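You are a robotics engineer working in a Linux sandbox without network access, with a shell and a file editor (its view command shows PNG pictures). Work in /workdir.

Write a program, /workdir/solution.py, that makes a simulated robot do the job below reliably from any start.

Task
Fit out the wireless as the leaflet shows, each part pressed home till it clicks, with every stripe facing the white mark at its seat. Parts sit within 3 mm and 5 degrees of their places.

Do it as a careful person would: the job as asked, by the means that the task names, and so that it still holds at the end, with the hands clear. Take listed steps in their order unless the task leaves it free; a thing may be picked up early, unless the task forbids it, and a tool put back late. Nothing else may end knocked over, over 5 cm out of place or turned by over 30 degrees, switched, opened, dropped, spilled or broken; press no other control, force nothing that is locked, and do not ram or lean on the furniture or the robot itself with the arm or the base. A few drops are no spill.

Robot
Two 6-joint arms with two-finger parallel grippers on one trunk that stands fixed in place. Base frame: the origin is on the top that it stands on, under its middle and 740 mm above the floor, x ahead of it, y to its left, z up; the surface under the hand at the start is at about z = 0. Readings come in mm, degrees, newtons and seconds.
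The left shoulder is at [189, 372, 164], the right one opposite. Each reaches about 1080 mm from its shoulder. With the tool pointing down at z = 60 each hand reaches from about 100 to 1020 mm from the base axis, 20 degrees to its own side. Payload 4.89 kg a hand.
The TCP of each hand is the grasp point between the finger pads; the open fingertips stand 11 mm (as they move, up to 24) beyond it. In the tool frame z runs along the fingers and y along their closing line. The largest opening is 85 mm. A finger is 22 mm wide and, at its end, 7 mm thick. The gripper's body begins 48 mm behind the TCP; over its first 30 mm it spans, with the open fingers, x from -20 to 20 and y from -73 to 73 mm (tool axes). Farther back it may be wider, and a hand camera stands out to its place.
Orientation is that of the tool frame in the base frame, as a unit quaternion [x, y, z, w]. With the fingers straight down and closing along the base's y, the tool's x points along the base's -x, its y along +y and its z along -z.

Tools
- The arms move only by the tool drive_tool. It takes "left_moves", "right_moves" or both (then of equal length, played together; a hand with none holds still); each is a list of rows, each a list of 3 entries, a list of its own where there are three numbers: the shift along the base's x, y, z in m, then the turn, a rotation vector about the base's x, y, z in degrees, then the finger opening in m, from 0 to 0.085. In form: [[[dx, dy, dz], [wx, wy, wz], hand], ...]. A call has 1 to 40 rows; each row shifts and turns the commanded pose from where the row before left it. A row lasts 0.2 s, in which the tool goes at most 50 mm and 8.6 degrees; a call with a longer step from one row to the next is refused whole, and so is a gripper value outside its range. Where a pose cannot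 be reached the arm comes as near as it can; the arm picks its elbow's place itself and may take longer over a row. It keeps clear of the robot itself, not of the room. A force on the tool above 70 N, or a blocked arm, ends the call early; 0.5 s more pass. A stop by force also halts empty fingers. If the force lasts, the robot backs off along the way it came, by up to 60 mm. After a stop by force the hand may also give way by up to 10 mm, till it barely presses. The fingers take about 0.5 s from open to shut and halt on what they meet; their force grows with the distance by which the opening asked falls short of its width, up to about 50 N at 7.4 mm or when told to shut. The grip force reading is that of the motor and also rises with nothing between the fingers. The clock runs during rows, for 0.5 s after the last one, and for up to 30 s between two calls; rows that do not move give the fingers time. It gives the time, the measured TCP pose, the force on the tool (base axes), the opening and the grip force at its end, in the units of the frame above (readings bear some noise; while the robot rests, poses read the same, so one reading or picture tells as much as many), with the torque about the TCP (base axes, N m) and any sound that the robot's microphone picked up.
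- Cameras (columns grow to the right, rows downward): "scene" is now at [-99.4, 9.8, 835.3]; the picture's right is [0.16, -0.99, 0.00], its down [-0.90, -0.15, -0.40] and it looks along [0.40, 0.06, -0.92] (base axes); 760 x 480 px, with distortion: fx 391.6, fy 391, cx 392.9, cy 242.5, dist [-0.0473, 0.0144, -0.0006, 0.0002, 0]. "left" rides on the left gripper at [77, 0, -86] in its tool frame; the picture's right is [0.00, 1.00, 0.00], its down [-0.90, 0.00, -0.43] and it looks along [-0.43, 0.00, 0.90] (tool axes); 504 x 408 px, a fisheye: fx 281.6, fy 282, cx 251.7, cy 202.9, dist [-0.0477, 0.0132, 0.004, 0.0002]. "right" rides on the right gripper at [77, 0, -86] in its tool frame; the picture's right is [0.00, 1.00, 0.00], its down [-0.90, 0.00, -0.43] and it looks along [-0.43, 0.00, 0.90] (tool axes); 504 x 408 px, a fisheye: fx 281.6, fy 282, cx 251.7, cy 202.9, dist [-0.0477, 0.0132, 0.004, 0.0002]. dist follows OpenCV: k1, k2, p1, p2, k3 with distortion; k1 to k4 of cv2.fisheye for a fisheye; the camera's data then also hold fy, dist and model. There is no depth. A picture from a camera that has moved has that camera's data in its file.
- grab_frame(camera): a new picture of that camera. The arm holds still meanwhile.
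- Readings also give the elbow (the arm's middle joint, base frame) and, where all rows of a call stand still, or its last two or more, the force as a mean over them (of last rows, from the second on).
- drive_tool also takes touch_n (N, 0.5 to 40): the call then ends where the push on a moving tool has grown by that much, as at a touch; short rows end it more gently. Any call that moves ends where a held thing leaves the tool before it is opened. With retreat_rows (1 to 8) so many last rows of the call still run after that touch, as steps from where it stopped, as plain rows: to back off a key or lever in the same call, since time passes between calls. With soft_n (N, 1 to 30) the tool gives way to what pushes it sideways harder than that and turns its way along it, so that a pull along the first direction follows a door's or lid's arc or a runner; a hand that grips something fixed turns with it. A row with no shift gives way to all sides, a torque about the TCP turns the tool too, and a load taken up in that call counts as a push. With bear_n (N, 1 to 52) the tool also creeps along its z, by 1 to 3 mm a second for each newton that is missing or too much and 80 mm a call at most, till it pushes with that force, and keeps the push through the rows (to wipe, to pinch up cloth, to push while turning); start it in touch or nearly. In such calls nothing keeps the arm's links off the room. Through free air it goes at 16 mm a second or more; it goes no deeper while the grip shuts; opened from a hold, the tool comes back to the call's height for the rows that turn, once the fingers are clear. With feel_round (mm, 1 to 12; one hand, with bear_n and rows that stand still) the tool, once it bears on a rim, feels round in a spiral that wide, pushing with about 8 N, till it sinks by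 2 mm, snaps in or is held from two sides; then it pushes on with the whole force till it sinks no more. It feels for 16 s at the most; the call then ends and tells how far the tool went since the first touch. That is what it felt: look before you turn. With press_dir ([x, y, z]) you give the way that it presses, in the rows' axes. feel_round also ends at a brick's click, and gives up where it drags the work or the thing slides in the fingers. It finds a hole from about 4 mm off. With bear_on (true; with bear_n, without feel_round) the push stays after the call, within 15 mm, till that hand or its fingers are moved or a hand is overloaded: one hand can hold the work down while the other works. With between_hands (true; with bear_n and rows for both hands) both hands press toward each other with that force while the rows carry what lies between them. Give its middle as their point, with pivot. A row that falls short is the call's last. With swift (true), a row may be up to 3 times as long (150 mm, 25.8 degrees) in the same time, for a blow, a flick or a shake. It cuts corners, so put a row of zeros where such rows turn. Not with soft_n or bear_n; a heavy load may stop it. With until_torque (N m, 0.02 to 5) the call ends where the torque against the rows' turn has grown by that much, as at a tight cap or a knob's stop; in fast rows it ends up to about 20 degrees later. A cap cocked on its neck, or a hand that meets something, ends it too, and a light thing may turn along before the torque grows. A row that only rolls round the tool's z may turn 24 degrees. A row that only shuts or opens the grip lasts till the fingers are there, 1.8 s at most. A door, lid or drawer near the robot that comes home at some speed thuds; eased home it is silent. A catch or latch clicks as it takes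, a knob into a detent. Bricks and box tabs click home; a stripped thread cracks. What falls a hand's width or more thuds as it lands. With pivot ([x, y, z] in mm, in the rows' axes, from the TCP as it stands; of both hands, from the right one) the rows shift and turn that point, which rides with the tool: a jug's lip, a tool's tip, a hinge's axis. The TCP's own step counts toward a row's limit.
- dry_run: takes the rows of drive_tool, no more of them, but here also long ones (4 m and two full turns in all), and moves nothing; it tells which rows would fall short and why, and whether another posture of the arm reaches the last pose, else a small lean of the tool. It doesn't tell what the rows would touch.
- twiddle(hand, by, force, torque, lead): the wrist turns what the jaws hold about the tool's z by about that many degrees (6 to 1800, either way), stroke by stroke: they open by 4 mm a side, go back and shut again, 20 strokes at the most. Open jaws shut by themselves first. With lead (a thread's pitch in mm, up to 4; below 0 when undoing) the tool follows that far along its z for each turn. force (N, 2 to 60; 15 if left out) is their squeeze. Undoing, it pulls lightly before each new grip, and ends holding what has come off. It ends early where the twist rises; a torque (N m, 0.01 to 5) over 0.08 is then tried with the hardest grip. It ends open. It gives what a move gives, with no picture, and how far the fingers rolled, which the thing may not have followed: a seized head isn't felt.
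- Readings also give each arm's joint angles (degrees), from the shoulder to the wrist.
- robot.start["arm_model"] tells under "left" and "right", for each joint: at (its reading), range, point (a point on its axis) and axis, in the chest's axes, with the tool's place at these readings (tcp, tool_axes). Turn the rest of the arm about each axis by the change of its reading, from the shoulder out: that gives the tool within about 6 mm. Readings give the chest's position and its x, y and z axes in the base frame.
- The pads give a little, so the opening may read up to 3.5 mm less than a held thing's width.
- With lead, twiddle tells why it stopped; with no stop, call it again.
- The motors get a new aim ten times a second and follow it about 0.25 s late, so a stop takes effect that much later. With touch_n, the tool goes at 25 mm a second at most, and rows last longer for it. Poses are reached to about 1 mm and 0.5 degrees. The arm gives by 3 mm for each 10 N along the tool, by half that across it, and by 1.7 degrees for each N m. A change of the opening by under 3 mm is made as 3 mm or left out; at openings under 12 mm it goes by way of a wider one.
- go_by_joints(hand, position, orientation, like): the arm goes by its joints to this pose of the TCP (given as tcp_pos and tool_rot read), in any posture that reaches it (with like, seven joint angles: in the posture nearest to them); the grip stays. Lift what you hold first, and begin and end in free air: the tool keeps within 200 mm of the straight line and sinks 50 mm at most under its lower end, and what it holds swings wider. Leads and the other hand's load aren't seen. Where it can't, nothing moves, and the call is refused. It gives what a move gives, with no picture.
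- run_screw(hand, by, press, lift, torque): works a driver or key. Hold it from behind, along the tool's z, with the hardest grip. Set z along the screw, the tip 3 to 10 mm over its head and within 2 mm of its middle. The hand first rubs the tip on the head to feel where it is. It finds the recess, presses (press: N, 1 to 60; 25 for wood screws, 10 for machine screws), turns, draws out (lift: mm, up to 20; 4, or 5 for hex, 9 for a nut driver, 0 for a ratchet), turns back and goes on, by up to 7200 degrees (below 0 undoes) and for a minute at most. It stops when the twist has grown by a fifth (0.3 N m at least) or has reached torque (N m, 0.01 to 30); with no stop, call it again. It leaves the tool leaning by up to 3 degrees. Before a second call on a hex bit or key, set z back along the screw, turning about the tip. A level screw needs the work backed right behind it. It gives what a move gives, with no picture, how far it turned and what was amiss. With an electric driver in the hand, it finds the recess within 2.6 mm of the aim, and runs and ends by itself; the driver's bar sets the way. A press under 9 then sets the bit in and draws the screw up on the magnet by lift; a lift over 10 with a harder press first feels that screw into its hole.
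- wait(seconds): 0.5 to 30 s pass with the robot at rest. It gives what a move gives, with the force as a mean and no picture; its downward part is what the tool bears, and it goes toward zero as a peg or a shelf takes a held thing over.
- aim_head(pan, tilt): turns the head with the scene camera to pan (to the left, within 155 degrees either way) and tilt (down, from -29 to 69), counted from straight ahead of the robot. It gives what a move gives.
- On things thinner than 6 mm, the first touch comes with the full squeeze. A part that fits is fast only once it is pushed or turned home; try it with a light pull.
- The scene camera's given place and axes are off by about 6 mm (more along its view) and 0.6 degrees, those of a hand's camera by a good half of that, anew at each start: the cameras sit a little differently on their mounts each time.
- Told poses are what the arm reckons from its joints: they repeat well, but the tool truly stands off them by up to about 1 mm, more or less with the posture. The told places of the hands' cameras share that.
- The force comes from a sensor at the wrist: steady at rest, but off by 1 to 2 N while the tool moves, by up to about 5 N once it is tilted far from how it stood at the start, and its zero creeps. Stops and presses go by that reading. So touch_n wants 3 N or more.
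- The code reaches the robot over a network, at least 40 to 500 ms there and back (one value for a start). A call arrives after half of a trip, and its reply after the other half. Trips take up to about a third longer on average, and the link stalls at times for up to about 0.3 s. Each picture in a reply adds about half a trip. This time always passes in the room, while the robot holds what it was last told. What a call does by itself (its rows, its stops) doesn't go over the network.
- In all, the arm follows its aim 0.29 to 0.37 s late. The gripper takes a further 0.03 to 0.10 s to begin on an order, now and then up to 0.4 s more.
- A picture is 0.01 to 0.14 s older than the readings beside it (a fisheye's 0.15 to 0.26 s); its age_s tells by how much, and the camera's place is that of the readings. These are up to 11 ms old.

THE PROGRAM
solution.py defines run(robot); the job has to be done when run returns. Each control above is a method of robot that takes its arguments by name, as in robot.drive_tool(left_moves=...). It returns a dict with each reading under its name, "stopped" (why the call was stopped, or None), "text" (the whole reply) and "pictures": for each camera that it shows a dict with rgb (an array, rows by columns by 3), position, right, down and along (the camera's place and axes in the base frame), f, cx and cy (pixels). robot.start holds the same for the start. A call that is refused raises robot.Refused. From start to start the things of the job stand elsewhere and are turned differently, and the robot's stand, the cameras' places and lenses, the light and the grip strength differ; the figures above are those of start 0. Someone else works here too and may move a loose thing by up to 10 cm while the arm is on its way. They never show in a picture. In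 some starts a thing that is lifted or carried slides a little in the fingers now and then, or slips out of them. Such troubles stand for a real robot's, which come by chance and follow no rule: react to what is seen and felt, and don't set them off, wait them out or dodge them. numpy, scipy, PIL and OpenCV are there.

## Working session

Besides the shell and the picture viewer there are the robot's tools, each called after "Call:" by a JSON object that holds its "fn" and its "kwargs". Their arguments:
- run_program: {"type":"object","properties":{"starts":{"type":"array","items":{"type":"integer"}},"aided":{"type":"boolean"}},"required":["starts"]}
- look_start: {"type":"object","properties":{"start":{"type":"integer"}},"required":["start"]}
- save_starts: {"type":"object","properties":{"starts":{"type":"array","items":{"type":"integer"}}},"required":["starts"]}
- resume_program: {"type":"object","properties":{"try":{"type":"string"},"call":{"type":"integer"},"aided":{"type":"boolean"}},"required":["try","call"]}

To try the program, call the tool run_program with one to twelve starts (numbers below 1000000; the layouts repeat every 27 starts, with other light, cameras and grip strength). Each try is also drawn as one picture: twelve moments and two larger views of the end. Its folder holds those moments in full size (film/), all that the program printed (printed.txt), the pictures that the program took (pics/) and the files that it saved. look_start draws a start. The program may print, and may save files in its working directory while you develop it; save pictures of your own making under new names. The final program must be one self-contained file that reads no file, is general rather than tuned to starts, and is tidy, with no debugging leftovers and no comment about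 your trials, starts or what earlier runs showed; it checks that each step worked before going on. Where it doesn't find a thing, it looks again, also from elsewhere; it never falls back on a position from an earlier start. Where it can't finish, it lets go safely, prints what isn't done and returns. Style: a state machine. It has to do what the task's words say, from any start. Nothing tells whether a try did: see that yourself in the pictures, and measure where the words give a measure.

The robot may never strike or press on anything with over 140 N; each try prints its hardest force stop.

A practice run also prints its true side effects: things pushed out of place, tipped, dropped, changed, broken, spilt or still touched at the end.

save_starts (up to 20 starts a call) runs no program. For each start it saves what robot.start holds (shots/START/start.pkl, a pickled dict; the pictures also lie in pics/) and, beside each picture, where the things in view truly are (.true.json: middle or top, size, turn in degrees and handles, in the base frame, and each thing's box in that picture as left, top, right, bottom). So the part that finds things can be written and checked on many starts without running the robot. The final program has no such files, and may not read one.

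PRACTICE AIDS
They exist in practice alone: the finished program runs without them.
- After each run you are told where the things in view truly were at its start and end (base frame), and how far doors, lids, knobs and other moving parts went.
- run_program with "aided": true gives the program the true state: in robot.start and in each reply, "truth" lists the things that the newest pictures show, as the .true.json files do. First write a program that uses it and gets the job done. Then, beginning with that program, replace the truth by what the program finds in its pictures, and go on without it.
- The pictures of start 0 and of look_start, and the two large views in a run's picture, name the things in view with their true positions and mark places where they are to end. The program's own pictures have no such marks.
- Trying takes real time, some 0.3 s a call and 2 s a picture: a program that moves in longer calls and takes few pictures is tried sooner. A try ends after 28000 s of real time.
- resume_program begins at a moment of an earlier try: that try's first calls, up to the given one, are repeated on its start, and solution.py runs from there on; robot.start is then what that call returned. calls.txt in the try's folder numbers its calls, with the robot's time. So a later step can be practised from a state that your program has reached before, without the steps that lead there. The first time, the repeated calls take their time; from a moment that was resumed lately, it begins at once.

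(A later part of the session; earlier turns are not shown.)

Call:
{"fn": "run_program", "kwargs": {"starts": [131,134,124,128,136,137], "aided": true}}

```text
start 131: the program ran to its end; ended at 2242 s after 809 calls; force stops 0; side effects: none; picture: runs/041_start131/film.png
truly, at the start (base frame, mm): wireless case middle [254.0, 33.0, 33.0], turned -180.0 degrees; red valve middle [461.0, 174.0, 15.0], turned -73.0 degrees; gold valve middle [217.0, 397.0, 15.0], turned 28.0 degrees; grey valve middle [337.0, 394.0, 18.0], turned 14.0 degrees; clear valve middle [138.0, -212.0, 19.0], turned 29.0 degrees; blue valve middle [240.0, -160.0, 17.0], turned 73.0 degrees; green coil middle [206.0, 225.0, 15.0], turned 75.0 degrees; screening can middle [437.0, 388.0, 22.0], turned 179.0 degrees; orange coil middle [481.0, -278.0, 15.0], turned 97.0 degrees; screening can middle [367.0, -222.0, 22.0], turned 0.0 degrees; fluted knob middle [557.0, 243.0, 9.0], turned -110.0 degrees; fluted knob middle [471.0, -120.0, 9.0], turned 82.0 degrees; tuning dial middle [451.0, -210.0, 11.0], turned -92.0 degrees; wireless leaflet middle [625.0, -15.0, 133.0], turned -90.0 degrees; coffer lid middle [645.0, -475.0, 59.0], turned to -0.0 degrees (shut 0.0, open 100.0); spares coffer middle [646.0, -475.0, 28.0], turned -84.0 degrees
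truly, at the end (base frame, mm): wireless case middle [249.0, 38.0, 33.0], turned 179.0 degrees; red valve middle [461.0, 174.0, 15.0], turned -73.0 degrees; gold valve middle [217.0, 397.0, 15.0], turned 28.0 degrees; grey valve middle [337.0, 394.0, 18.0], turned 14.0 degrees; clear valve middle [188.0, -13.0, 107.0], turned 178.0 degrees; blue valve middle [240.0, -160.0, 17.0], turned 73.0 degrees; green coil middle [206.0, 225.0, 15.0], turned 75.0 degrees; screening can middle [437.0, 388.0, 22.0], turned 179.0 degrees; orange coil middle [481.0, -278.0, 15.0], turned 96.0 degrees; screening can middle [366.0, -222.0, 22.0], turned -2.0 degrees; fluted knob middle [557.0, 243.0, 9.0], turned -110.0 degrees; tuning dial middle [250.0, 78.0, 65.0], turned 180.0 degrees; wireless leaflet middle [625.0, -15.0, 133.0], turned -90.0 degrees; long valve rack middle [309.0, 283.0, 11.0], turned -72.0 degrees; coffer lid middle [645.0, -475.0, 59.0], turned to -0.0 degrees (shut 0.0, open 100.0)
truly, parts that move: coffer lid turns from 0 (shut) to 100 (open) degrees: -0 at the start, -0 to -0 on the way, -0 at the end
Not done: knob at VOLUME
Not done: knob at TONE
end 2242.3 cpu 375 MB 318

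start 134: the program ran to its end; ended at 1677 s after 641 calls; force stops 0; side effects: none; picture: runs/041_start134/film.png
truly, at the start (base frame, mm): wireless case middle [344.0, -156.0, 33.0], turned -93.0 degrees; red valve middle [171.0, -110.0, 15.0], turned 3.0 degrees; gold valve middle [364.0, 84.0, 15.0], turned 176.0 degrees; grey valve middle [86.0, 204.0, 18.0], turned 58.0 degrees; clear valve middle [353.0, -379.0, 19.0], turned 62.0 degrees; blue valve middle [213.0, -348.0, 17.0], turned 132.0 degrees; green coil middle [346.0, 222.0, 15.0], turned 148.0 degrees; screening can middle [461.0, 217.0, 22.0], turned -110.0 degrees; orange coil middle [453.0, -471.0, 15.0], turned -36.0 degrees; screening can middle [227.0, -645.0, 22.0], turned 168.0 degrees; fluted knob middle [450.0, 93.0, 9.0], turned 169.0 degrees; fluted knob middle [175.0, -254.0, 9.0], turned -72.0 degrees; tuning dial middle [434.0, -566.0, 11.0], turned 119.0 degrees; wireless leaflet middle [602.0, -113.0, 133.0], turned -95.0 degrees
truly, at the end (base frame, mm): wireless case middle [342.0, -157.0, 33.0], turned -93.0 degrees; red valve middle [115.0, -123.0, 15.0], turned 18.0 degrees; gold valve middle [364.0, 84.0, 15.0], turned 176.0 degrees; grey valve middle [86.0, 204.0, 18.0], turned 58.0 degrees; clear valve middle [390.0, -219.0, 107.0], turned -93.0 degrees; blue valve middle [213.0, -348.0, 17.0], turned 132.0 degrees; green coil middle [346.0, 222.0, 15.0], turned 148.0 degrees; screening can middle [461.0, 217.0, 22.0], turned -110.0 degrees; orange coil middle [453.0, -471.0, 15.0], turned -36.0 degrees; screening can middle [227.0, -645.0, 22.0], turned 168.0 degrees; fluted knob middle [294.0, -214.0, 63.0], turned -102.0 degrees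; fluted knob middle [300.0, -95.0, 63.0], turned -117.0 degrees; tuning dial middle [445.0, 355.0, 18.0], turned 124.0 degrees; wireless leaflet middle [602.0, -113.0, 133.0], turned -95.0 degrees; short valve rack middle [259.0, -453.0, 11.0], turned -93.0 degrees
truly, parts that move: coffer lid turns from 0 (shut) to 100 (open) degrees: -0 at the start, -0 to -0 on the way, -0 at the end
Not done: dial at its shaft
end 1676.8 cpu 263 MB 242

start 124: the program ran to its end; ended at 878 s after 401 calls; force stops 0; side effects: none; picture: runs/041_start124/film.png
truly, at the start (base frame, mm): wireless case middle [286.0, -115.0, 33.0], turned -90.0 degrees; red valve middle [277.0, 369.0, 15.0], turned 100.0 degrees; gold valve middle [149.0, 60.0, 15.0], turned -75.0 degrees; grey valve middle [11.0, 194.0, 18.0], turned 156.0 degrees; clear valve middle [452.0, -514.0, 19.0], turned 113.0 degrees; blue valve middle [256.0, -585.0, 17.0], turned -104.0 degrees; green coil middle [437.0, -36.0, 15.0], turned 60.0 degrees; screening can middle [50.0, 266.0, 22.0], turned -13.0 degrees; orange coil middle [331.0, -445.0, 15.0], turned 113.0 degrees; screening can middle [405.0, -339.0, 22.0], turned 52.0 degrees; fluted knob middle [393.0, 223.0, 9.0], turned -15.0 degrees; fluted knob middle [348.0, -630.0, 9.0], turned 148.0 degrees; tuning dial middle [58.0, -177.0, 11.0], turned -126.0 degrees; coffer lid middle [595.0, -575.0, 59.0], turned to -0.0 degrees (shut 0.0, open 100.0); spares coffer middle [596.0, -575.0, 28.0], turned -84.0 degrees; wireless leaflet middle [575.0, -115.0, 133.0], turned -90.0 degrees
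truly, at the end (base frame, mm): wireless case middle [286.0, -115.0, 33.0], turned -90.0 degrees; red valve middle [277.0, 369.0, 15.0], turned 100.0 degrees; gold valve middle [149.0, 60.0, 15.0], turned -75.0 degrees; grey valve middle [11.0, 194.0, 18.0], turned 156.0 degrees; clear valve middle [338.0, -175.0, 107.0], turned -90.0 degrees; blue valve middle [256.0, -585.0, 17.0], turned -104.0 degrees; green coil middle [437.0, -36.0, 15.0], turned 60.0 degrees; screening can middle [50.0, 266.0, 22.0], turned -13.0 degrees; orange coil middle [331.0, -445.0, 15.0], turned 113.0 degrees; screening can middle [405.0, -339.0, 22.0], turned 52.0 degrees; fluted knob middle [241.0, -55.0, 63.0], turned -118.0 degrees; fluted knob middle [241.0, -175.0, 63.0], turned -45.0 degrees; tuning dial middle [246.0, -115.0, 65.0], turned -89.0 degrees; wireless leaflet middle [575.0, -115.0, 133.0], turned -90.0 degrees
truly, parts that move: coffer lid turns from 0 (shut) to 100 (open) degrees: -0 at the start, -0 to -0 on the way, -0 at the end
end 878.3 cpu 83 MB 242

start 128: the program ran to its end; ended at 815 s after 355 calls; force stops 0; side effects: none; picture: runs/041_start128/film.png
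truly, at the start (base frame, mm): wireless case middle [347.0, -155.0, 33.0], turned -87.0 degrees; red valve middle [160.0, 272.0, 15.0], turned -72.0 degrees; gold valve middle [173.0, -35.0, 15.0], turned -125.0 degrees; grey valve middle [182.0, 144.0, 18.0], turned 143.0 degrees; clear valve middle [382.0, -553.0, 19.0], turned 17.0 degrees; blue valve middle [324.0, -378.0, 17.0], turned 19.0 degrees; green coil middle [185.0, -226.0, 15.0], turned -150.0 degrees; screening can middle [205.0, 321.0, 22.0], turned -40.0 degrees; orange coil middle [499.0, -458.0, 15.0], turned -38.0 degrees; screening can middle [419.0, -453.0, 22.0], turned 65.0 degrees; fluted knob middle [176.0, 65.0, 9.0], turned -110.0 degrees; fluted knob middle [212.0, -622.0, 9.0], turned 128.0 degrees; tuning dial middle [416.0, -375.0, 11.0], turned -177.0 degrees; coffer lid middle [646.0, -625.0, 59.0], turned to -0.0 degrees (shut 0.0, open 100.0); wireless leaflet middle [579.0, -128.0, 133.0], turned -86.0 degrees; spares coffer middle [646.0, -625.0, 28.0], turned -84.0 degrees
truly, at the end (base frame, mm): wireless case middle [347.0, -160.0, 33.0], turned -88.0 degrees; red valve middle [160.0, 272.0, 15.0], turned -72.0 degrees; gold valve middle [173.0, -35.0, 15.0], turned -125.0 degrees; grey valve middle [182.0, 144.0, 18.0], turned 143.0 degrees; clear valve middle [402.0, -218.0, 107.0], turned -89.0 degrees; blue valve middle [324.0, -378.0, 17.0], turned 19.0 degrees; green coil middle [185.0, -226.0, 15.0], turned -150.0 degrees; screening can middle [205.0, 321.0, 22.0], turned -40.0 degrees; orange coil middle [499.0, -458.0, 15.0], turned -38.0 degrees; screening can middle [419.0, -453.0, 22.0], turned 65.0 degrees; fluted knob middle [300.0, -102.0, 63.0],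 turned -19.0 degrees; fluted knob middle [305.0, -221.0, 63.0], turned 17.0 degrees; tuning dial middle [308.0, -161.0, 65.0], turned -89.0 degrees; wireless leaflet middle [579.0, -128.0, 133.0], turned -86.0 degrees
truly, parts that move: coffer lid turns from 0 (shut) to 100 (open) degrees: -0 at the start, -0 to -0 on the way, -0 at the end
end 814.7 cpu 82 MB 231

start 136: the program ran to its end; ended at 1019 s after 420 calls; force stops 0; side effects: none; picture: runs/041_start136/film.png
truly, at the start (base frame, mm): wireless case middle [297.0, -67.0, 33.0], turned -28.0 degrees; red valve middle [152.0, 253.0, 15.0], turned -33.0 degrees; gold valve middle [253.0, 173.0, 15.0], turned -10.0 degrees; grey valve middle [425.0, 308.0, 18.0], turned 108.0 degrees; clear valve middle [292.0, -509.0, 19.0], turned -67.0 degrees; blue valve middle [324.0, -448.0, 17.0], turned 23.0 degrees; green coil middle [469.0, 252.0, 16.0], turned 26.0 degrees; screening can middle [330.0, 196.0, 22.0], turned 152.0 degrees; orange coil middle [390.0, -350.0, 15.0], turned 48.0 degrees; screening can middle [399.0, -280.0, 22.0], turned 152.0 degrees; fluted knob middle [286.0, 371.0, 9.0], turned -68.0 degrees; fluted knob middle [443.0, -474.0, 9.0], turned -3.0 degrees; tuning dial middle [532.0, -309.0, 11.0], turned -52.0 degrees; wireless leaflet middle [622.0, -36.0, 133.0], turned -88.0 degrees; coffer lid middle [645.0, -525.0, 59.0], turned to -0.0 degrees (shut 0.0, open 100.0)
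truly, at the end (base frame, mm): wireless case middle [297.0, -67.0, 33.0], turned -28.0 degrees; red valve middle [152.0, 253.0, 15.0], turned -33.0 degrees; gold valve middle [253.0, 173.0, 15.0], turned -10.0 degrees; grey valve middle [425.0, 308.0, 18.0], turned 108.0 degrees; clear valve middle [374.0, -49.0, 107.0], turned -28.0 degrees; blue valve middle [324.0, -448.0, 17.0], turned 23.0 degrees; green coil middle [469.0, 252.0, 16.0], turned 26.0 degrees; screening can middle [329.0, 195.0, 23.0], turned -120.0 degrees; orange coil middle [390.0, -350.0, 15.0], turned 48.0 degrees; screening can middle [399.0, -280.0, 22.0], turned 152.0 degrees; fluted knob middle [329.0, -135.0, 63.0], turned 20.0 degrees; fluted knob middle [223.0, -79.0, 63.0], turned -79.0 degrees; tuning dial middle [278.0, -103.0, 65.0], turned -27.0 degrees; wireless leaflet middle [622.0, -36.0, 133.0], turned -88.0 degrees
truly, parts that move: coffer lid turns from 0 (shut) to 100 (open) degrees: -0 at the start, -0 to -0 on the way, -0 at the end
end 1019.0 cpu 134 MB 247

start 137: the program ran to its end; ended at 1122 s after 446 calls; force stops 0; side effects: none; picture: runs/041_start137/film.png
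truly, at the start (base frame, mm): wireless case middle [361.0, 107.0, 33.0], turned -93.0 degrees; red valve middle [204.0, 486.0, 15.0], turned -123.0 degrees; gold valve middle [182.0, 300.0, 15.0], turned -38.0 degrees; grey valve middle [246.0, 637.0, 18.0], turned 129.0 degrees; clear valve middle [192.0, -124.0, 19.0], turned -13.0 degrees; blue valve middle [179.0, -34.0, 17.0], turned -98.0 degrees; green coil middle [408.0, 362.0, 15.0], turned -44.0 degrees; screening can middle [468.0, 540.0, 22.0], turned 44.0 degrees; orange coil middle [391.0, -149.0, 15.0], turned 2.0 degrees; screening can middle [268.0, -343.0, 22.0], turned 158.0 degrees; fluted knob middle [372.0, 451.0, 9.0], turned -107.0 degrees; fluted knob middle [479.0, -185.0, 9.0], turned 137.0 degrees; tuning dial middle [158.0, -256.0, 11.0], turned 16.0 degrees; wireless leaflet middle [590.0, 98.0, 133.0], turned -92.0 degrees; coffer lid middle [645.0, -325.0, 59.0], turned to -0.0 degrees (shut 0.0, open 100.0); spares coffer middle [646.0, -325.0, 28.0], turned -84.0 degrees
truly, at the end (base frame, mm): wireless case middle [360.0, 107.0, 33.0], turned -93.0 degrees; red valve middle [204.0, 486.0, 15.0], turned -123.0 degrees; gold valve middle [182.0, 300.0, 15.0], turned -38.0 degrees; grey valve middle [246.0, 637.0, 18.0], turned 129.0 degrees; clear valve middle [409.0, 45.0, 107.0], turned -93.0 degrees; blue valve middle [179.0, -34.0, 17.0], turned -98.0 degrees; green coil middle [408.0, 362.0, 15.0], turned -44.0 degrees; screening can middle [468.0, 541.0, 22.0], turned 43.0 degrees; orange coil middle [391.0, -149.0, 15.0], turned 2.0 degrees; screening can middle [268.0, -343.0, 22.0], turned 158.0 degrees; fluted knob middle [319.0, 170.0, 63.0], turned -149.0 degrees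; fluted knob middle [312.0, 50.0, 63.0], turned 154.0 degrees; tuning dial middle [320.0, 110.0, 65.0], turned -94.0 degrees; wireless leaflet middle [590.0, 98.0, 133.0], turned -92.0 degrees; short valve rack middle [266.0, -165.0, 11.0], turned -90.0 degrees
truly, parts that move: coffer lid turns from 0 (shut) to 100 (open) degrees: -0 at the start, -0 to -0 on the way, -0 at the end
end 1121.9 cpu 133 MB 245
```

```bash
cd /workdir && rm -f dev/force.py; cat runs/041_start131/printed.txt | cut -c1-220 | head -120
```

```text
Not done: knob at VOLUME
Not done: knob at TONE
end 2242.3 cpu 375 MB 318
```

```bash
cd /workdir && cat dev/harness.py; cat dev/summ.py; cat dev/show.py; ls runs/041_start131 | head
```

```text
# ================= development harness (not part of the final program)
import pickle, time, resource, os
_look = Body.look
LOG, SNAPS = [], []
TRUTH = {}
def _state(): return getattr(Job, 'now', '')
def look(self, arm):
    reply = self.robot.grab_frame(camera=arm.hand); picture = reply["pictures"][arm.hand]
    balls = np.concatenate([each.balls(tool=hand_balls(each.width))[0] for each in self.arms])
    job = Job.me; hold = job.hold
    LOG.append(dict(hand=arm.hand, state=_state(), step=job.step and job.step.kind.name, picture={k: v for k, v in picture.items() if k != 'rgb'}, balls=balls.astype(np.float32),
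                    tools={a.hand: a.pose.copy() for a in self.arms}, correction=arm.camera.correction.copy(), truth=reply.get('truth'), case=job.bench.case,
                    hold=hold and (hold.arm.hand, hold.kind.name, hold.pose.copy()), part=job.part and job.part.pose))
    Job.truth = reply.get('truth') or []
    view = View(arm.camera, picture, balls); view.n = len(LOG) - 1
    return view
Body.look = look
_rows = Body.run_rows
def run_rows(self, arm, steps, rest=2, **o):
    real = self.robot.drive_tool
    def drive(**k):
        r = real(**k); Job.t = r['time']
        if r.get('heard') and 'snap' not in str(r['heard']): print('   HEARD', r['heard'], r['time'])
        if r['stopped'] and not {'touch_n', 'bear_n', 'until_torque'} & set(k): print('   STOP', r['stopped'][:160], r['time'])
        if 'short' in r['text']:
            print('   SHORT', [l for l in r['text'].splitlines() if 'short' in l][0][:300], np.round(r['left_joint angles']), np.round(r['right_joint angles']), r['left_tcp_pos'], r['right_tcp_pos'])
        if 'feel_round' in k or 'until_torque' in k: print('   TEXT', r['stopped'], [l for l in r['text'].splitlines() if not l.startswith(('left_', 'right_', 'chest', 'head', 'time'))])
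        return r
    class R: drive_tool = staticmethod(drive)
    keep, self.robot = self.robot, R
    try: return _rows(self, arm, steps, rest, **o)
    finally: self.robot = keep
Body.run_rows = run_rows
def _wrap(name):
    f = getattr(Job, name)
    def g(self):
        Job.now = name
        if name == 'next_step' or VERBOSE: print(f'[{getattr(Job, "t", 0):.0f}s cpu{time.process_time():.0f} #{len(LOG)}] {name}', (self.to_do[0].kind.name if self.to_do else '') if name == 'next_step' else '')
        if name == 'recover':
            b = self.bench
            SNAPS.append(dict(n=len(LOG), case=b.case, room=(b.right, b.left, b.back), edges=b.edges, fixtures=[b.fixtures.get(t) for t in (LEAFLET, COFFER, *RACKS)],
                              parts=[(p.kind.name, p.pose, p.seat, p.mouth_known) for p in b.parts], part=self.part and b.parts.index(self.part), why=str(self.trouble),
                              arms=[(a.pose, a.q, a.width, a.opening, a.load, list(a.shunned), a.caution, a.stop) for a in self.body.arms],
                              hold=self.hold and (self.hold.arm.hand, self.hold.pose, self.hold.width, self.hold.from_top)))
        out = f(self)
        if name == 'inspect' or (name == 'come_over_seat' and VERBOSE):
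            ts = [t for t in Job.truth if self.step.kind.name.split()[0] in t['name'] and 'tilt' in t and 'rack' not in t['name']]
            cs = [t for t in Job.truth if 'case' in t['name']]
            if ts and cs and name == 'inspect':
                C = upright([*cs[0]['centre'][:2], 0], cs[0]['yaw']); t = min(ts, key=lambda t: np.linalg.norm(transform(inverse(C), t['centre'])[:2] - self.step.foot[:2]))
                print('   TRUTH', np.round(transform(inverse(C), t['centre']) - self.step.foot - Z * self.step.kind.length / 2, 1), 'yaw', wrap(t['yaw'] - cs[0]['yaw']), 'tilt', t['tilt'])
        return out
    g.__name__ = name
    setattr(Job, name, g)
VERBOSE = True
for _n in ('start survey plan_ahead next_step search approach grasp find_in_hand pass_to_top pass_back measure lay_down set_down come_over_seat lower feel_round align centre_key turn_dial press tamp inspect recover finish').split(): _wrap(_n)
def run(robot):
    import sys, builtins
    np.set_printoptions(suppress=True, linewidth=200)
    out = open('trace.txt', 'w', buffering=1); real = builtins.print
    def pr(*a, **k):
        real(*a, **k, file=out)
        if str(a[0]).startswith('Not done'): real(str(a[0])[:110])
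    globals()['print'] = pr
    Job.me = job = Job(robot)
    ST = int(os.getcwd().split('start')[-1]) if 'start' in os.getcwd() else -1; print('cwd', os.getcwd())
    if os.path.exists('/workdir/dev/force.py'): exec(open('/workdir/dev/force.py').read(), globals() | locals())
    elif ONLY: job.to_do = [STEPS[i] for i in ONLY]
    try: job.run()
    finally:
        pickle.dump(LOG, open('log.pkl', 'wb')); pickle.dump(SNAPS, open('snaps.pkl', 'wb'))
        real('end', getattr(Job, 't', 0), 'cpu', round(time.process_time()), 'MB', resource.getrusage(0).ru_maxrss // 1024)
import sys,glob,re
for d in sorted(sum([glob.glob(f'/workdir/runs/{a}*') for a in sys.argv[1:]],[])):
    print('==',d.split('/')[-1]); line=''; n='0'; last=None
    for l in open(d+'/trace.txt'):
        l=l.rstrip()
        m=re.match(r'\[(\d+)s cpu\d+ #(\d+)\] (\w+) ?(.*)',l)
        if m:
            n=m[2]
            if m[3]=='next_step':
                if line: print(line)
                line=f'{m[4][:6]:6s} #{n}'; last=None
            elif m[3] in('pass_back','lay_down','search','tamp','find_in_hand'): line+=' '+m[3].upper()
        elif l.startswith('stripes'): x=re.search(r'expected (\S+) seen (\S+) (\S+)',l); line+=f' s{x[3]}' if float(x[3])<.6 or abs(float(x[2])-float(x[1]))>8 else ' s'
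        elif l.startswith('key '): pass
        elif l.startswith('keymid'): line+=' K'+l.split()[1]
        elif l.startswith('  sight'): line+=' v'+l.split()[1] if float(l.split()[1])<.55 else ''
        elif 'TEXT' in l or 'torque grew' in l or l.startswith('cwd'): pass
        elif l.startswith('skirt'): line+=' sk'+re.sub(r' +',' ',l[5:])
        elif l.startswith('  refit'): line+=' r'+l.split()[1] if float(l.split()[1])<.55 else ''
        elif l.startswith('align'): line+=' a'+l.split()[1]
        elif l.startswith('felt'): line+=' felt'+re.sub(r' +',' ',l[4:])
        elif l.startswith('misfit'): line+=' m'+l.split()[1] if float(l.split()[1])>.5 else ''
        elif l.startswith('touch'): line+=' h'+l.split()[2]
        elif l.startswith('  push'):
            if 'snap' in l: line+=' F'+re.findall(r'-?[\d.]+',l.split('[')[1])[2]
        elif l.startswith('inspect ') : line+=' i'+l.split(']')[1].strip()+('/'+l.split('[')[0].split()[-1] if float(l.split('[')[0].split()[-1])<.6 else '')
        elif 'TRUTH' in l: x=list(map(float,re.findall(r'-?[\d.]+',l))); line+=f' T{x[3]:+.0f}'+(f' OFF{x[:3]} tilt{x[4]}' if max(map(abs,x[:2]))>2 or abs(x[2])>1.1 or x[4]>1 else '')
        elif l!=last: line+=f' |#{n} '+l.strip()[:120]+'|'; last=l
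    print(line)
"""show.py RUN i j k ... : the looks with the believed hold / part drawn"""
_a=__import__('sys').argv[1:]
exec(open('/workdir/dev/rl.py').read())
L,pics=rlog(_a[0]); ims=[]; half=int(__import__('os').environ.get('HALF',0))
for i in map(int,_a[1:]):
    e=L[i]; v=rview(L,pics,i); k=KN.get(e['step']); W=None
    if e['hold']: W=e['tools'][e['hold'][0]]@e['hold'][2]
    elif e['part'] is not None: W=e['part']
    im=cv2.resize(v.rgb,None,fx=2,fy=2,interpolation=cv2.INTER_CUBIC)
    if W is not None:
        try: im=draw(v,k,W,2,im=im)
        except Exception as x: print(x)
        t=truth_of(e,k,k.middle(W))
        print(i,e['state'],e['hand'],'believed',np.round(k.middle(W)),np.round(W[:3,2],2),'true',t and (t['centre'],t['yaw'],t['tilt']))
    if half and W is not None: im=crop(im,v,k.middle(W),half,2)
    else: im=cv2.resize(im,None,fx=.5,fy=.5,interpolation=cv2.INTER_AREA)
    ims.append(label(im[::-1,::-1],f"{i} {e['state']} {e['hand']}"))
save(tile(ims,min(3,len(ims))))
calls.txt
film
film.png
log.pkl
pics
printed.txt
snaps.pkl
solution.py
trace.txt
```

```bash
cd /workdir && grep -v "^  refit\|^  sight\|^  push\|TEXT" runs/041_start131/trace.txt | cut -c1-200 | sed -n '/next_step knob/,$p' | head -150
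```

```text
[475s cpu32 #54] next_step knob
[475s cpu32 #54] approach 
[481s cpu33 #55] grasp 
drop: FORCED DROP knob [ 430. -206.   67.]
[505s cpu35 #56] recover 
[508s cpu35 #56] approach 
[508s cpu35 #56] search 
fallen [394.  22.  57.] -> [394.  16.  53.] 0.21 1
fallen [ 296. -257.    9.] -> [ 298. -255.   14.] 0.48 77
fallen [ 297. -373.   13.] -> [ 297. -370.   13.] 0.31 76
   FALLEN knob None TRUE [([557.0, 243.0, 9.0], 0), ([383.0, -223.0, 15.0], 90)]
[605s cpu56 #69] approach 
[605s cpu56 #69] search 
fallen [558. 227.  42.] -> [558. 230.  32.] 0.53 96
fallen [-43. 619.  11.] -> [-42. 619.  12.] 0.45 176
   FALLEN knob None TRUE [([557.0, 243.0, 9.0], 0), ([383.0, -223.0, 15.0], 90)]
search: the knob was not found
[696s cpu78 #84] recover 
[702s cpu78 #84] approach 
[702s cpu78 #84] search 
fallen [ 301. -305.   18.] -> [ 297. -307.   11.] 0.41 78
fallen [ 300. -367.   16.] -> [ 297. -369.   11.] 0.23 76
fallen [438. -35.  16.] -> [438. -39.  18.] 0.22 89
   FALLEN knob None TRUE [([557.0, 243.0, 9.0], 0), ([383.0, -223.0, 15.0], 90)]
[794s cpu104 #97] approach 
[794s cpu104 #97] search 
fallen [136.  72.  69.] -> [139.  69.  75.] 0.61 87
fallen [ -44. -539.   12.] -> [ -43. -548.   13.] 0.3 2
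   FALLEN knob (array([139.,  69.,  75.]), 87, np.True_, np.True_) TRUE [([557.0, 243.0, 9.0], 0), ([383.0, -223.0, 15.0], 90)]
[923s cpu138 #115] approach 
[940s cpu139 #117] grasp 
grasp: the fingers missed the knob
[948s cpu139 #117] recover 
[954s cpu139 #117] approach 
[975s cpu141 #119] grasp 
grasp: the fingers missed the knob
[983s cpu141 #119] recover 
[989s cpu141 #119] approach 
[997s cpu141 #121] grasp 
grasp: the fingers missed the knob
[1006s cpu141 #121] recover 
[1011s cpu141 #121] approach 
[1011s cpu141 #121] search 
fallen [366. -16.  74.] -> [365. -16.  74.] 0.55 93
fallen [249. -15.  75.] -> [253. -22.  73.] 0.64 174
   FALLEN knob (array([253., -22.,  73.]), 174, np.True_, np.True_) TRUE [([557.0, 243.0, 9.0], 0), ([383.0, -223.0, 15.0], 90)]
[1082s cpu161 #131] approach 
[1103s cpu163 #133] grasp 
grasp: the fingers missed the knob
[1111s cpu163 #133] recover 
[1118s cpu163 #133] approach 
[1132s cpu165 #135] grasp 
grasp: the fingers missed the knob
[1141s cpu166 #135] recover 
[1147s cpu166 #135] approach 
approach: the knob is not where it was
[1156s cpu167 #137] recover 
[1158s cpu167 #137] approach 
[1158s cpu167 #137] search 
fallen [371.  74.  74.] -> [373.  75.  69.] 0.56 86
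fallen [549. 248.  25.] -> [547. 242.  25.] 0.57 97
fallen [ -43. -539.   12.] -> [ -44. -548.   11.] 0.29 2
   FALLEN knob (array([547., 242.,  25.]), 97, np.True_, np.True_) TRUE [([557.0, 243.0, 9.0], 0), ([383.0, -223.0, 15.0], 90)]
[1269s cpu198 #156] approach 
[1284s cpu199 #158] grasp 
grasp: the fingers missed the knob
[1292s cpu199 #158] recover 
[1297s cpu199 #158] approach 
[1297s cpu199 #158] search 
fallen [324.   5.  84.] -> [327.   1.  66.] 0.4 90
fallen [349. 256.  10.] -> [346. 261.  34.] 0.29 83
fallen [359. 367.  13.] -> [364. 366.  32.] 0.24 88
   FALLEN knob None TRUE [([557.0, 243.0, 9.0], 0), ([383.0, -223.0, 15.0], 90)]
[1391s cpu225 #171] approach 
[1391s cpu225 #171] search 
fallen [303. -17.  73.] -> [302. -18.  75.] 0.66 90
fallen [369.  71.  68.] -> [372.  74.  68.] 0.57 86
   FALLEN knob (array([302., -18.,  75.]), 90, np.True_, np.True_) TRUE [([557.0, 243.0, 9.0], 0), ([383.0, -223.0, 15.0], 90)]
[1498s cpu254 #190] approach 
[1515s cpu254 #192] grasp 
grasp: the fingers missed the knob
[1523s cpu255 #192] recover 
[1529s cpu255 #192] approach 
[1531s cpu255 #193] grasp 
grasp: the fingers missed the knob
[1540s cpu255 #193] recover 
[1546s cpu255 #193] next_step knob
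[1546s cpu255 #193] approach 
[1556s cpu255 #195] grasp 
grasp: the fingers missed the knob
[1564s cpu255 #195] recover 
[1570s cpu255 #195] approach 
[1584s cpu256 #197] grasp 
grasp: the fingers missed the knob
[1592s cpu256 #197] recover 
[1598s cpu256 #197] approach 
[1606s cpu256 #199] grasp 
grasp: the fingers missed the knob
[1615s cpu256 #199] recover 
[1621s cpu256 #199] approach 
[1621s cpu256 #199] search 
fallen [536. 207.  31.] -> [545. 200.  67.] 0.4 177
fallen [251. -16.  73.] -> [246. -15.  67.] 0.53 176
fallen [368. -20.  71.] -> [371. -17.  68.] 0.65 97
   FALLEN knob (array([371., -17.,  68.]), 97, np.True_, np.True_) TRUE [([557.0, 243.0, 9.0], 0), ([383.0, -223.0, 15.0], 90)]
[1711s cpu282 #212] approach 
[1726s cpu283 #214] grasp 
grasp: the fingers missed the knob
[1734s cpu283 #214] recover 
[1739s cpu283 #214] approach 
[1748s cpu283 #216] grasp 
grasp: the fingers missed the knob
[1756s cpu283 #216] recover 
[1762s cpu283 #216] approach 
[1780s cpu284 #218] grasp 
grasp: the fingers missed the knob
[1788s cpu284 #218] recover 
[1794s cpu284 #218] approach 
[1794s cpu284 #218] search 
fallen [372.  76.  77.] -> [365.  84.  77.] 0.52 178
fallen [ -43. -547.   13.] -> [ -40. -548.   15.] 0.32 88
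fallen [-41.  52.  12.] -> [-48.  47.  12.] 0.2 86
   FALLEN knob None TRUE [([557.0, 243.0, 9.0], 0), ([383.0, -223.0, 15.0], 90)]
search: the knob was not found
[1916s cpu318 #238] recover 
[1920s cpu318 #238] approach 
[1920s cpu318 #238] search 
fallen [150.  81.  71.] -> [158.  88.  78.] 0.48 178
fallen [538. 199.  46.] -> [535. 201.  43.] 0.38 93
fallen [314. -11.  77.] -> [314. -13.  75.] 0.56 90
   FALLEN knob (array([314., -13.,  75.]), 90, np.True_, np.True_) TRUE [([557.0, 243.0, 9.0], 0), ([383.0, -223.0, 15.0], 90)]
[2017s cpu349 #251] approach 
[2029s cpu349 #253] grasp 
grasp: the fingers missed the knob
[2038s cpu349 #253] recover 
[2043s cpu349 #253] approach 
[2062s cpu350 #255] grasp 
grasp: the fingers missed the knob
[2071s cpu350 #255] recover 
[2076s cpu350 #255] approach 
[2090s cpu351 #257] grasp 
grasp: the fingers missed the knob
[2098s cpu351 #257] recover 
[2104s cpu351 #257] approach 
[2104s cpu351 #257] search 
fallen [136.  83.  78.] -> [135.  80.  68.] 0.58 98
fallen [372.  70.  73.] -> [369.  69.  76.] 0.63 83
   FALLEN knob (array([369.,  69.,  76.]), 83, np.True_, np.True_) TRUE [([557.0, 243.0, 9.0], 0), ([383.0, -223.0, 15.0], 90)]
[2207s cpu375 #275] approach 
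[2224s cpu375 #277] grasp 
```

```bash
cd /workdir && grep -v "^  refit\|^  sight\|^  push\|TEXT" runs/041_start134/trace.txt | cut -c1-200 | sed -n '/next_step dial/,/next_step knob/p' | head -150
```

```text
[260s cpu20 #39] next_step dial
[260s cpu20 #39] approach 
[271s cpu21 #40] grasp 
drop: FORCED DROP dial [207. -72.  65.]
[292s cpu24 #41] recover 
[294s cpu24 #41] approach 
[294s cpu24 #41] search 
fallen [215. -51.  11.] -> [213. -52.  12.] 1.0 179
   FALLEN dial (array([213., -52.,  12.]), 179, np.True_, np.True_) TRUE [([212.0, -53.0, 11.0], 180)]
[331s cpu31 #48] approach 
[351s cpu32 #49] grasp 
grasp: a finger met something beside the dial
[357s cpu33 #49] recover 
[360s cpu33 #49] approach 
[364s cpu34 #50] grasp 
   MOVING with 48 [[-0.59, 0.81, 0.0], [0.57, 0.42, 0.71]]
[376s cpu34 #51] lay_down 
[392s cpu35 #51] approach 
[392s cpu35 #51] search 
fallen [483. 383.  11.] -> [483. 389.  18.] 0.79 121
   FALLEN dial (array([483., 389.,  18.]), 121, np.True_, np.True_) TRUE [([484.0, 389.0, 17.0], 123)]
[428s cpu39 #58] approach 
[447s cpu40 #59] grasp 
   MOVING with 48 [[0.59, -0.81, 0.0], [-0.7, -0.51, 0.5]]
[460s cpu42 #60] lay_down 
[470s cpu42 #60] approach 
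[470s cpu42 #60] search 
fallen [369. 353.  19.] -> [369. 353.  19.] 0.71 120
   FALLEN dial (array([369., 353.,  19.]), 120, np.True_, np.True_) TRUE [([369.0, 353.0, 17.0], 123)]
[533s cpu70 #67] approach 
[545s cpu72 #68] grasp 
   MOVING with 48 [[0.31, -0.95, 0.0], [-0.82, -0.27, 0.5]]
[558s cpu74 #69] lay_down 
[567s cpu74 #69] approach 
[567s cpu74 #69] search 
fallen [446. 359.  18.] -> [446. 359.  18.] 0.7 120
   FALLEN dial (array([446., 359.,  18.]), 120, np.True_, np.True_) TRUE [([446.0, 358.0, 17.0], 123)]
[612s cpu92 #76] approach 
[632s cpu93 #77] grasp 
   MOVING with 48 [[0.31, -0.95, 0.0], [-0.82, -0.27, 0.5]]
[645s cpu94 #78] lay_down 
[655s cpu94 #78] approach 
[655s cpu94 #78] search 
fallen [345. 361.  18.] -> [345. 360.  19.] 0.68 120
   FALLEN dial (array([345., 360.,  19.]), 120, np.True_, np.True_) TRUE [([345.0, 360.0, 17.0], 123)]
[712s cpu114 #85] approach 
[734s cpu116 #86] grasp 
   MOVING with 48 [[0.0, -1.0, 0.0], [-0.87, 0.0, 0.5]]
[747s cpu118 #87] lay_down 
[757s cpu118 #87] approach 
[757s cpu118 #87] search 
fallen [445. 355.  18.] -> [445. 355.  18.] 0.71 121
   FALLEN dial (array([445., 355.,  18.]), 121, np.True_, np.True_) TRUE [([446.0, 355.0, 18.0], 123)]
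[800s cpu136 #94] approach 
[825s cpu138 #95] grasp 
   MOVING with 48 [[0.0, -1.0, 0.0], [-0.87, 0.0, 0.5]]
[838s cpu140 #96] lay_down 
[847s cpu140 #96] approach 
[847s cpu140 #96] search 
fallen [340. 356.  18.] -> [340. 355.  18.] 0.65 120
   FALLEN dial (array([340., 355.,  18.]), 120, np.True_, np.True_) TRUE [([340.0, 355.0, 17.0], 122)]
[918s cpu176 #103] approach 
[940s cpu177 #104] grasp 
   MOVING with 48 [[0.0, -1.0, 0.0], [-0.87, 0.0, 0.5]]
[953s cpu179 #105] lay_down 
[963s cpu179 #105] approach 
[963s cpu179 #105] search 
fallen [441. 349.  11.] -> [444. 355.  17.] 0.79 123
   FALLEN dial (array([444., 355.,  17.]), 123, np.True_, np.True_) TRUE [([445.0, 354.0, 17.0], 122)]
[995s cpu183 #112] approach 
[1008s cpu184 #113] grasp 
   MOVING with 48 [[0.0, -1.0, 0.0], [-0.87, 0.0, 0.5]]
[1022s cpu186 #114] lay_down 
[1032s cpu186 #114] approach 
[1032s cpu186 #114] search 
fallen [346. 355.  19.] -> [346. 355.  18.] 0.64 120
   FALLEN dial (array([346., 355.,  18.]), 120, np.True_, np.True_) TRUE [([346.0, 355.0, 17.0], 123)]
[1092s cpu211 #121] approach 
[1101s cpu212 #122] grasp 
   MOVING with 48 [[0.31, -0.95, 0.0], [-0.82, -0.27, 0.5]]
[1113s cpu213 #123] lay_down 
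[1122s cpu213 #123] next_step knob
```

```bash
cd /workdir && cat src/j_grips.py src/ia_fallen.py
```

```text
# ---------------------------------------------------------------- choosing grips and places

APPROACH = 70.0  # the straight way along the fingers to a grip
RELEASE = 8.0  # how much the fingers open to let a seated part go
ALL_ROUND = spins(range(0, 360, 6))


@dataclass
class Grip:
    """A way to hold a part: the tool's pose in the part's frame, and the hand's opening on the way there."""
    tool: np.ndarray
    width: float
    opening: float
    cost: float = 0.0


def cross_grip(kind, height, side, flip=False, pitch=0.0, depth=10.0):
    """The fingers come from this side of the part and reach past its axis by depth."""
    width = kind.width_at(height - 10, height + 10)
    tips = frame(Z * height, -heading(side), Z if flip else -Z) @ turn(Y * pitch) @ shift(Z * depth)
    tool = tips @ shift(-Z * fingertip(width))
    return Grip(tool, width, width + 22, 4 * flip + 0.25 * abs(pitch) + 1.6 * (10 - depth))


def top_grip(kind, roll, pitch=0.0):
    """The fingers come from the part's top; a pitch turns the hand about the middle of what they hold."""
    width = kind.width_at(kind.hold - 22, kind.hold + 12)
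    tool = frame(Z * (kind.hold - 16), -Z, heading(roll)) @ turn(Y * pitch) @ shift(-Z * (16 + 0.15 * abs(pitch)))
    return Grip(tool, width, width + 20, 0.8 * abs(pitch))


def foot_height(kind):
    """Where a part is best held crosswise."""
    return 23.0 if kind.plugs else 17.0


@lru_cache(3)
def pick_grips(kind, top_free, balanced=False):
    """The grips for a part that rests on the bench; with top_free, those that leave its top to the other hand.

    They favour its foot; without top_free, or if balanced, its middle.
    """
    if kind.lies:
        best, grips = foot_height(kind) if top_free and not balanced else kind.length / 2, []
        heights = np.arange(foot_height(kind) - 6, kind.hold - 36, 6) if top_free else np.arange(15, kind.hold - 4, 8)
        sides, pitches = (0, -12, 12, -24, 24), (0, -15, 15, -30, 30, -45, 45)
        for height, side, *rest in itertools.product(heights, sides, (False, True), pitches, (10, 5)):
            grips.append(cross_grip(kind, height, side, *rest))
            grips[-1].cost += 0.4 * abs(side) + (0.6 if top_free else 0.15) * abs(height - best)
    else:
        grips = [top_grip(kind, roll, pitch) for roll in range(0, 360, 10) for pitch in (0, -12, 12, -24, 24, -36, 36)]
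    return with_openings(grips)


def with_openings(grips):
    """Each of the grips, with the hand opened wide and, for tight places, less so."""
    spares = [(22, 0, 0), (12, 0, 4), (12, -3, 6), (12, 3, 6), (6, 0, 10)]  # opening beyond the width, offset, cost
    return [Grip(grip.tool @ shift(Y * aside), grip.width, grip.width + spare, grip.cost + cost)
            for grip in grips for spare, aside, cost in spares]


def landings(kind, held):
    """Poses at the origin in which a held part can be set down, the best first; if need be it touches with an edge."""
    for slope in (0, -12, 12, -24, 24, -36, 36) if kind.lies else (0, -15, -30, -42, kind.side_lean - 90):
        poses = kind.resting(0, 0, 0, slope) @ ALL_ROUND
        yield poses[np.argmin((poses @ inverse(held))[:, 2, 2])]


def stray_grips(kind):
    """Grips from one side on a part that may rest in any way: across it or, if it is short, from end to end."""
    heights = [SKIRT / 2] if kind is DIAL else kind.length / 2 + np.array([0, -4, 4])
    for height, *rest in itertools.product(heights, (False, True), range(-90, 91, 15), (10, 5, 2)):
        yield cross_grip(kind, height, 0, *rest)
    for x, depth in itertools.product((Y, -Y), (6, 1, -4)) if not kind.lies else ():
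        tool = frame(Z * kind.length / 2, -X, x) @ shift(Z * (depth - fingertip(kind.length)))
        yield Grip(tool, kind.length, kind.length + 22, 6 - depth)


def from_all_sides(grips):
    return with_openings([replace(grip, tool=spin @ grip.tool) for grip in grips for spin in ALL_ROUND[::3]])


def turning_grips(part):
    """The grips on a toppled part with which the hand can set it down turned toward its usual rest."""
    kind, grips = part.kind, []
    for grip in stray_grips(kind):
        for landing in landings(kind, inverse(grip.tool)):
            tool, left = landing @ grip.tool, kind.askew(landing)
            lowest = bounds(place_balls(tool, hand_balls(grip.width)))[0][0, 2]
            if left < kind.askew(part.pose) - 40 and lowest > 1.5 and angle_between(tool[:3, 2], -Z) < 50:
                grips.append(replace(grip, cost=grip.cost + left))
                break
    return from_all_sides(grips)


@lru_cache(1)
def freeing_grips(kind):
    """Grips that only serve to bring a part out of a tight place."""
    return from_all_sides(stray_grips(kind))


def plan_pick(arms, bench, part, grips, useful=None, least_gap=2.0, favoured=None):
    """The arm and the grip that take a resting part best, or None; useful(arm, grip) may rule some out."""
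    tools = part.pose @ np.array([grip.tool for grip in grips])
    solids = bench.solids(but=[part])
    floor, others, own = solids[:1], solids[1:], part.kind.solids(part.pose)
    options = [(arm, arm.reach(tools, APPROACH)) for arm in arms]
    costs = [grip.cost - 4 * (grip is favoured) for grip in grips]
    costs = np.concatenate([arm.travel_cost(q) / 100 + costs for arm, q in options])
    order = np.argsort(costs)[:np.isfinite(costs).sum()]
    best_cost, best = np.inf, None
    for begin in range(0, len(order), 200):
        batch = order[begin:begin + 200]
        if costs[batch[0]] > best_cost:
            break
        chosen = batch % len(grips)
        opened = np.array([hand_balls(grips[i].opening) for i in chosen])
        shut = np.array([hand_balls(grips[i].width) for i in chosen])
        for balls in (opened, shut):
            balls[..., :3] = balls[..., :3] @ tools[chosen, :3, :3].transpose(0, 2, 1) + tools[chosen, None, :3, 3]
        gap = np.minimum(solid_gap(opened, others, 12.0), solid_gap(opened, own, 12.0) + 4)
        good = (gap > least_gap) & (solid_gap(shut, floor) > 1.5)
        for i, (arm, q) in enumerate(options):
            tried = good & (batch // len(grips) == i)
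            if tried.any():
                good[tried] = arm.spare_room(arm.balls(q[chosen[tried]], hand_balls(0)), solids) > 0
        total = np.where(good, costs[batch] + 0.5 * np.maximum(9 - gap, 0) ** 2, np.inf)
        for k in np.argsort(total):
            if total[k] >= best_cost:
                break
            (arm, _), grip = options[batch[k] // len(grips)], grips[chosen[k]]
            way = arm.reach(tools[chosen[k]] @ np.array([shift(-Z * back) for back in (0, 12, 30, APPROACH)]))
            hand = hand_balls(grip.opening)
            if arm.fits(way, solids, min(least_gap, 1.0), hand).all():
                cost = total[k] + max(12 - arm.room_to_robot(arm.balls(way, hand)).min(), 0)
                if cost < best_cost and (not useful or useful(arm, grip)):
                    best_cost, best = cost, (arm, grip)
    return best


def seat_costs(arm, bench, tools, width, hover, least_gap):
    """The cost of each of the tool poses over a seat; infinite where the arm can't come down to it from the hover."""
    solids, hand = bench.solids(), hand_balls(width + RELEASE)
    q = [arm.reach(shift(Z * height) @ tools) for height in (0, hover / 3, hover)]
    good = np.abs(q[0] - q[2]).max(1) < 60
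    for postures in q:
        good[good] = ~np.isnan(postures[good, 0])
        if good.any():
            good[good] = arm.fits(postures[good], solids, least_gap, hand)
    costs = np.full(len(tools), np.inf)
    if good.any():
        gap = solid_gap(place_balls(tools[good], hand), solids, 15.0)
        costs[good] = arm.travel_cost(q[2][good]) + 60 * (15 - gap)
    return costs


def meeting_poses(bench, upper):
    """Poses in mid-air for a part whose top leans toward the upper arm, and what speaks against each."""
    places = np.array(list(itertools.product((230, 310, 390), range(-300, 301, 100), (120, 180, 250))), float)
    places = places[solid_gap(np.insert(places, 3, 0, 1)[:, None], bench.solids(), 99.0) > 65]
    axes = np.concatenate([-leaning(lean, upper.side * np.array([50, 70, 90, 115, 140])) for lean in (30, 45, 60)])
    turns = (np.array([frame(0 * Z, axis) for axis in axes])[:, None] @ spins(range(0, 360, 20))).reshape(-1, 4, 4)
    poses = np.tile(turns, (len(places), 1, 1))
    poses[:, :3, 3] = np.repeat(places, len(turns), 0)
    over_case = case_solids(bench.case)[0].distance(poses[:, :3, 3] * [1, 1, 0]) < 50
    return poses, 2 * poses[:, 2, 3] + 500 * over_case + 5 * np.abs(angle_between(poses[:, :3, 2], Z) - 45)


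def plan_pass(giver, bench, held, grips, upper):
    """Ways to pass a part on: its pose in mid-air and the taker's grip, the best first."""
    taker, solids = giver.other, bench.solids()
    giving = place_balls(inverse(held), np.concatenate([hand_balls(giver.width), hand_balls(giver.width + 22)]))
    backs = np.array([shift(-Z * back) for back in (0, 20, 45)])
    gaps = [ball_gap(place_balls(grip.tool @ backs, hand_balls(grip.opening)), giving).min() for grip in grips]
    grips = [(grip, 30 * grip.cost + 60 * max(12 - gap, 0)) for grip, gap in zip(grips, gaps) if gap > 3]
    if not grips:
        return
    poses, costs = meeting_poses(bench, upper)
    tools = poses @ inverse(held)
    q = giver.reach(tools, APPROACH)
    keep = ~np.isnan(q[:, 0]) & (tools[:, 2, 2] < -0.4)
    poses, q, costs = poses[keep], q[keep], costs[keep] + giver.travel_cost(q[keep])
    taking = np.concatenate([taker.reach(poses @ grip.tool, APPROACH) for grip, _ in grips])
    total = np.concatenate([costs + cost for _, cost in grips]) + taker.travel_cost(taking)
    total[np.concatenate([poses @ grip.tool for grip, _ in grips])[:, 2, 2] > -0.4] = np.inf
    hand, apart = hand_balls(grips[0][0].opening), ARMS_GAP + max(giver.caution, taker.caution)

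    def test(batch):
        gives, takes = q[batch % len(q)], taking[batch]
        good = giver.fits(gives, solids, TRANSIT_GAP) & taker.fits(takes, solids, TRANSIT_GAP, hand)
        if good.any():
            a, b = giver.balls(gives[good]), taker.balls(takes[good], hand)
            backed = [arm.reach(tool_poses(arm.hand, at[good]) @ shift(-Z * APPROACH))
                      for arm, at in ((giver, gives), (taker, takes))]
            good[good] = ((np.minimum(ball_gap(a[:, :ALL_LINKS], b), ball_gap(a, b[:, :ALL_LINKS])) > apart)
                          & giver.fits(backed[0], solids, 15) & taker.fits(backed[1], solids, 15, hand))
        return good

    for i in in_order(total, test, 4000):
        yield poses[i % len(q)], grips[i // len(q)][0]


def free_places(bench, old_place):
    """Upright poses on the most open stretches of wood, turned all ways; not at the old place or by a shoulder."""
    places = np.insert(grid(np.arange(200, 481, 35), np.arange(-450, 451, 35), 20).reshape(-1, 1, 3), 3, 0, 2)
    room = solid_gap(places, bench.solids()[1:] + [cylinder(shift(old_place), -200, 200, 1)], 110.0)
    costs = 0.05 * np.abs(places[:, 0, 1]) - room - 0.5 * solid_gap(places, TRUNK, 220.0)
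    return np.array([upright([x, y, 0], yaw) for x, y, *_ in places[np.argsort(costs)[:12], 0]
                     for yaw in range(0, 360, 30)])


def plan_resting(arm, bench, kind, held, old_place):
    """Poses on free wood where the arm can lay a part down, the best first."""
    places, solids, hand = free_places(bench, old_place), bench.solids(), hand_balls(arm.width + 16)
    for landing in landings(kind, held):
        poses = places @ landing
        tools = poses @ inverse(held)
        q = arm.reach(tools, APPROACH)
        gaps = solid_gap(place_balls(tools, np.concatenate([hand, arm.load])), solids[1:], 50.0)
        q[gaps < 10] = np.nan
        for i in in_order(arm.travel_cost(q) - 40 * gaps, lambda batch: arm.fits(q[batch], solids, 1.0, hand)):
            yield poses[i]


# ---------------------------------------------------------------- parts that have fallen

LEVELS = (0.0, RACK_TOP, PLATE, SOCKET_TOP)  # on which they may come to rest


def colour_spots(kind, views, area, things):
    """Points in space, off the things, where the views agree on the part's colour; the likeliest first."""
    cells = np.array([grid(np.arange(*area[:2], 7.0), np.arange(*area[2:], 7.0), z) for z in range(10, 91, 10)])
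    likely, seen = np.zeros((2, *cells.shape[:3]), np.float32)
    for view in views:
        near = np.linalg.norm(cells - view.eye, axis=3) < 1.6 * view.eye[2]
        pixels = view.project(cells[near])
        shown = view.shows(cells[near], pixels)
        likely[near] += shown * lookup(view.layer(kind.fillings[-1][1]), pixels)
        seen[near] += shown
    likely = np.array([cv2.blur(level, (3, 3)) - cv2.blur(level, (17, 17)) for level in likely / np.maximum(seen, 2)])
    points = cells.reshape(-1, 3)[np.argsort(-likely, axis=None)[:min(4000, np.sum(likely > 0.15))]]
    points = points[solid_gap(np.insert(points, 3, 0, 1)[:, None], things) > 6]
    while len(points):
        yield points[0]
        points = points[np.linalg.norm(points[:, :2] - points[0, :2], axis=1) > 40]


@lru_cache(1)
def stances(kind):
    """The ways in which a fallen part may rest on a level, or lean on something, round the origin."""
    slopes = (0, -12, 12, -25, 25) if kind.lies else (kind.side_lean - 90,) + (-40,) * (kind is DIAL)
    poses = [kind.resting(0, 0, yaw, slope) for slope in slopes for yaw in range(0, 360, 15)]
    poses = [shift(pose[:3, 2] * [along, along, 0]) @ pose for pose in poses
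             for along in (np.arange(-0.4, 0.41, 0.1) * kind.length if kind.lies else [0])]
    on_end = [kind.resting(x, y, 0, lean - kind.lean) for lean in (90, -90) for x, y in [(0, 0), *ring(8, 6)]]
    return np.array(poses + on_end)


def fit_fallen(kind, views, spot, solids):
    """How plainly the views show the part at this spot, resting in any way on the solids; and its pose."""
    def judge(guess):
        score, pose = fit_and_score(kind, sightings, guess, (5, 5, 6, 7, 7))
        gap = solid_gap(place_balls(pose, kind.skin), solids)[0]
        if gap < -8 or min(solid.distance(kind.middle(pose)) for solid in solids) < 2:  # that is some known thing
            return 0.0, pose
        tipped = 0 if kind.lies else abs(kind.askew(pose) - kind.askew(guess))
        return score - 0.02 * max(abs(gap) - 3, 0) - 0.005 * tipped, pose

    sightings = [(view, WORLD) for view in best_views(views, spot[None], 4)]
    guesses = np.concatenate([shift([*spot[:2], level]) @ stances(kind) for level in LEVELS])
    guesses = guesses[np.argsort(-colour_fits(kind, sightings, guesses))[:600]]
    guesses = guesses[np.abs(solid_gap(place_balls(guesses, kind.skin), solids)) < 7]
    fits = map(judge, unlike(kind, guesses, 14) if kind.lies else guesses[:64])
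    return max(fits, key=lambda fit: fit[0], default=(0.0, shift(spot)))


def unlike(kind, poses, count):
    """The first of the poses, less those that lie nearly like one before them."""
    ends, chosen = place_balls(poses, np.array([[0, 0, 0, 0], [0, 0, kind.length, 0]])), []
    for i in range(len(poses)):
        if len(chosen) < count and np.all(np.linalg.norm(ends[chosen] - ends[i], axis=2).max(1) > 14):
            chosen.append(i)
    return poses[chosen]
```

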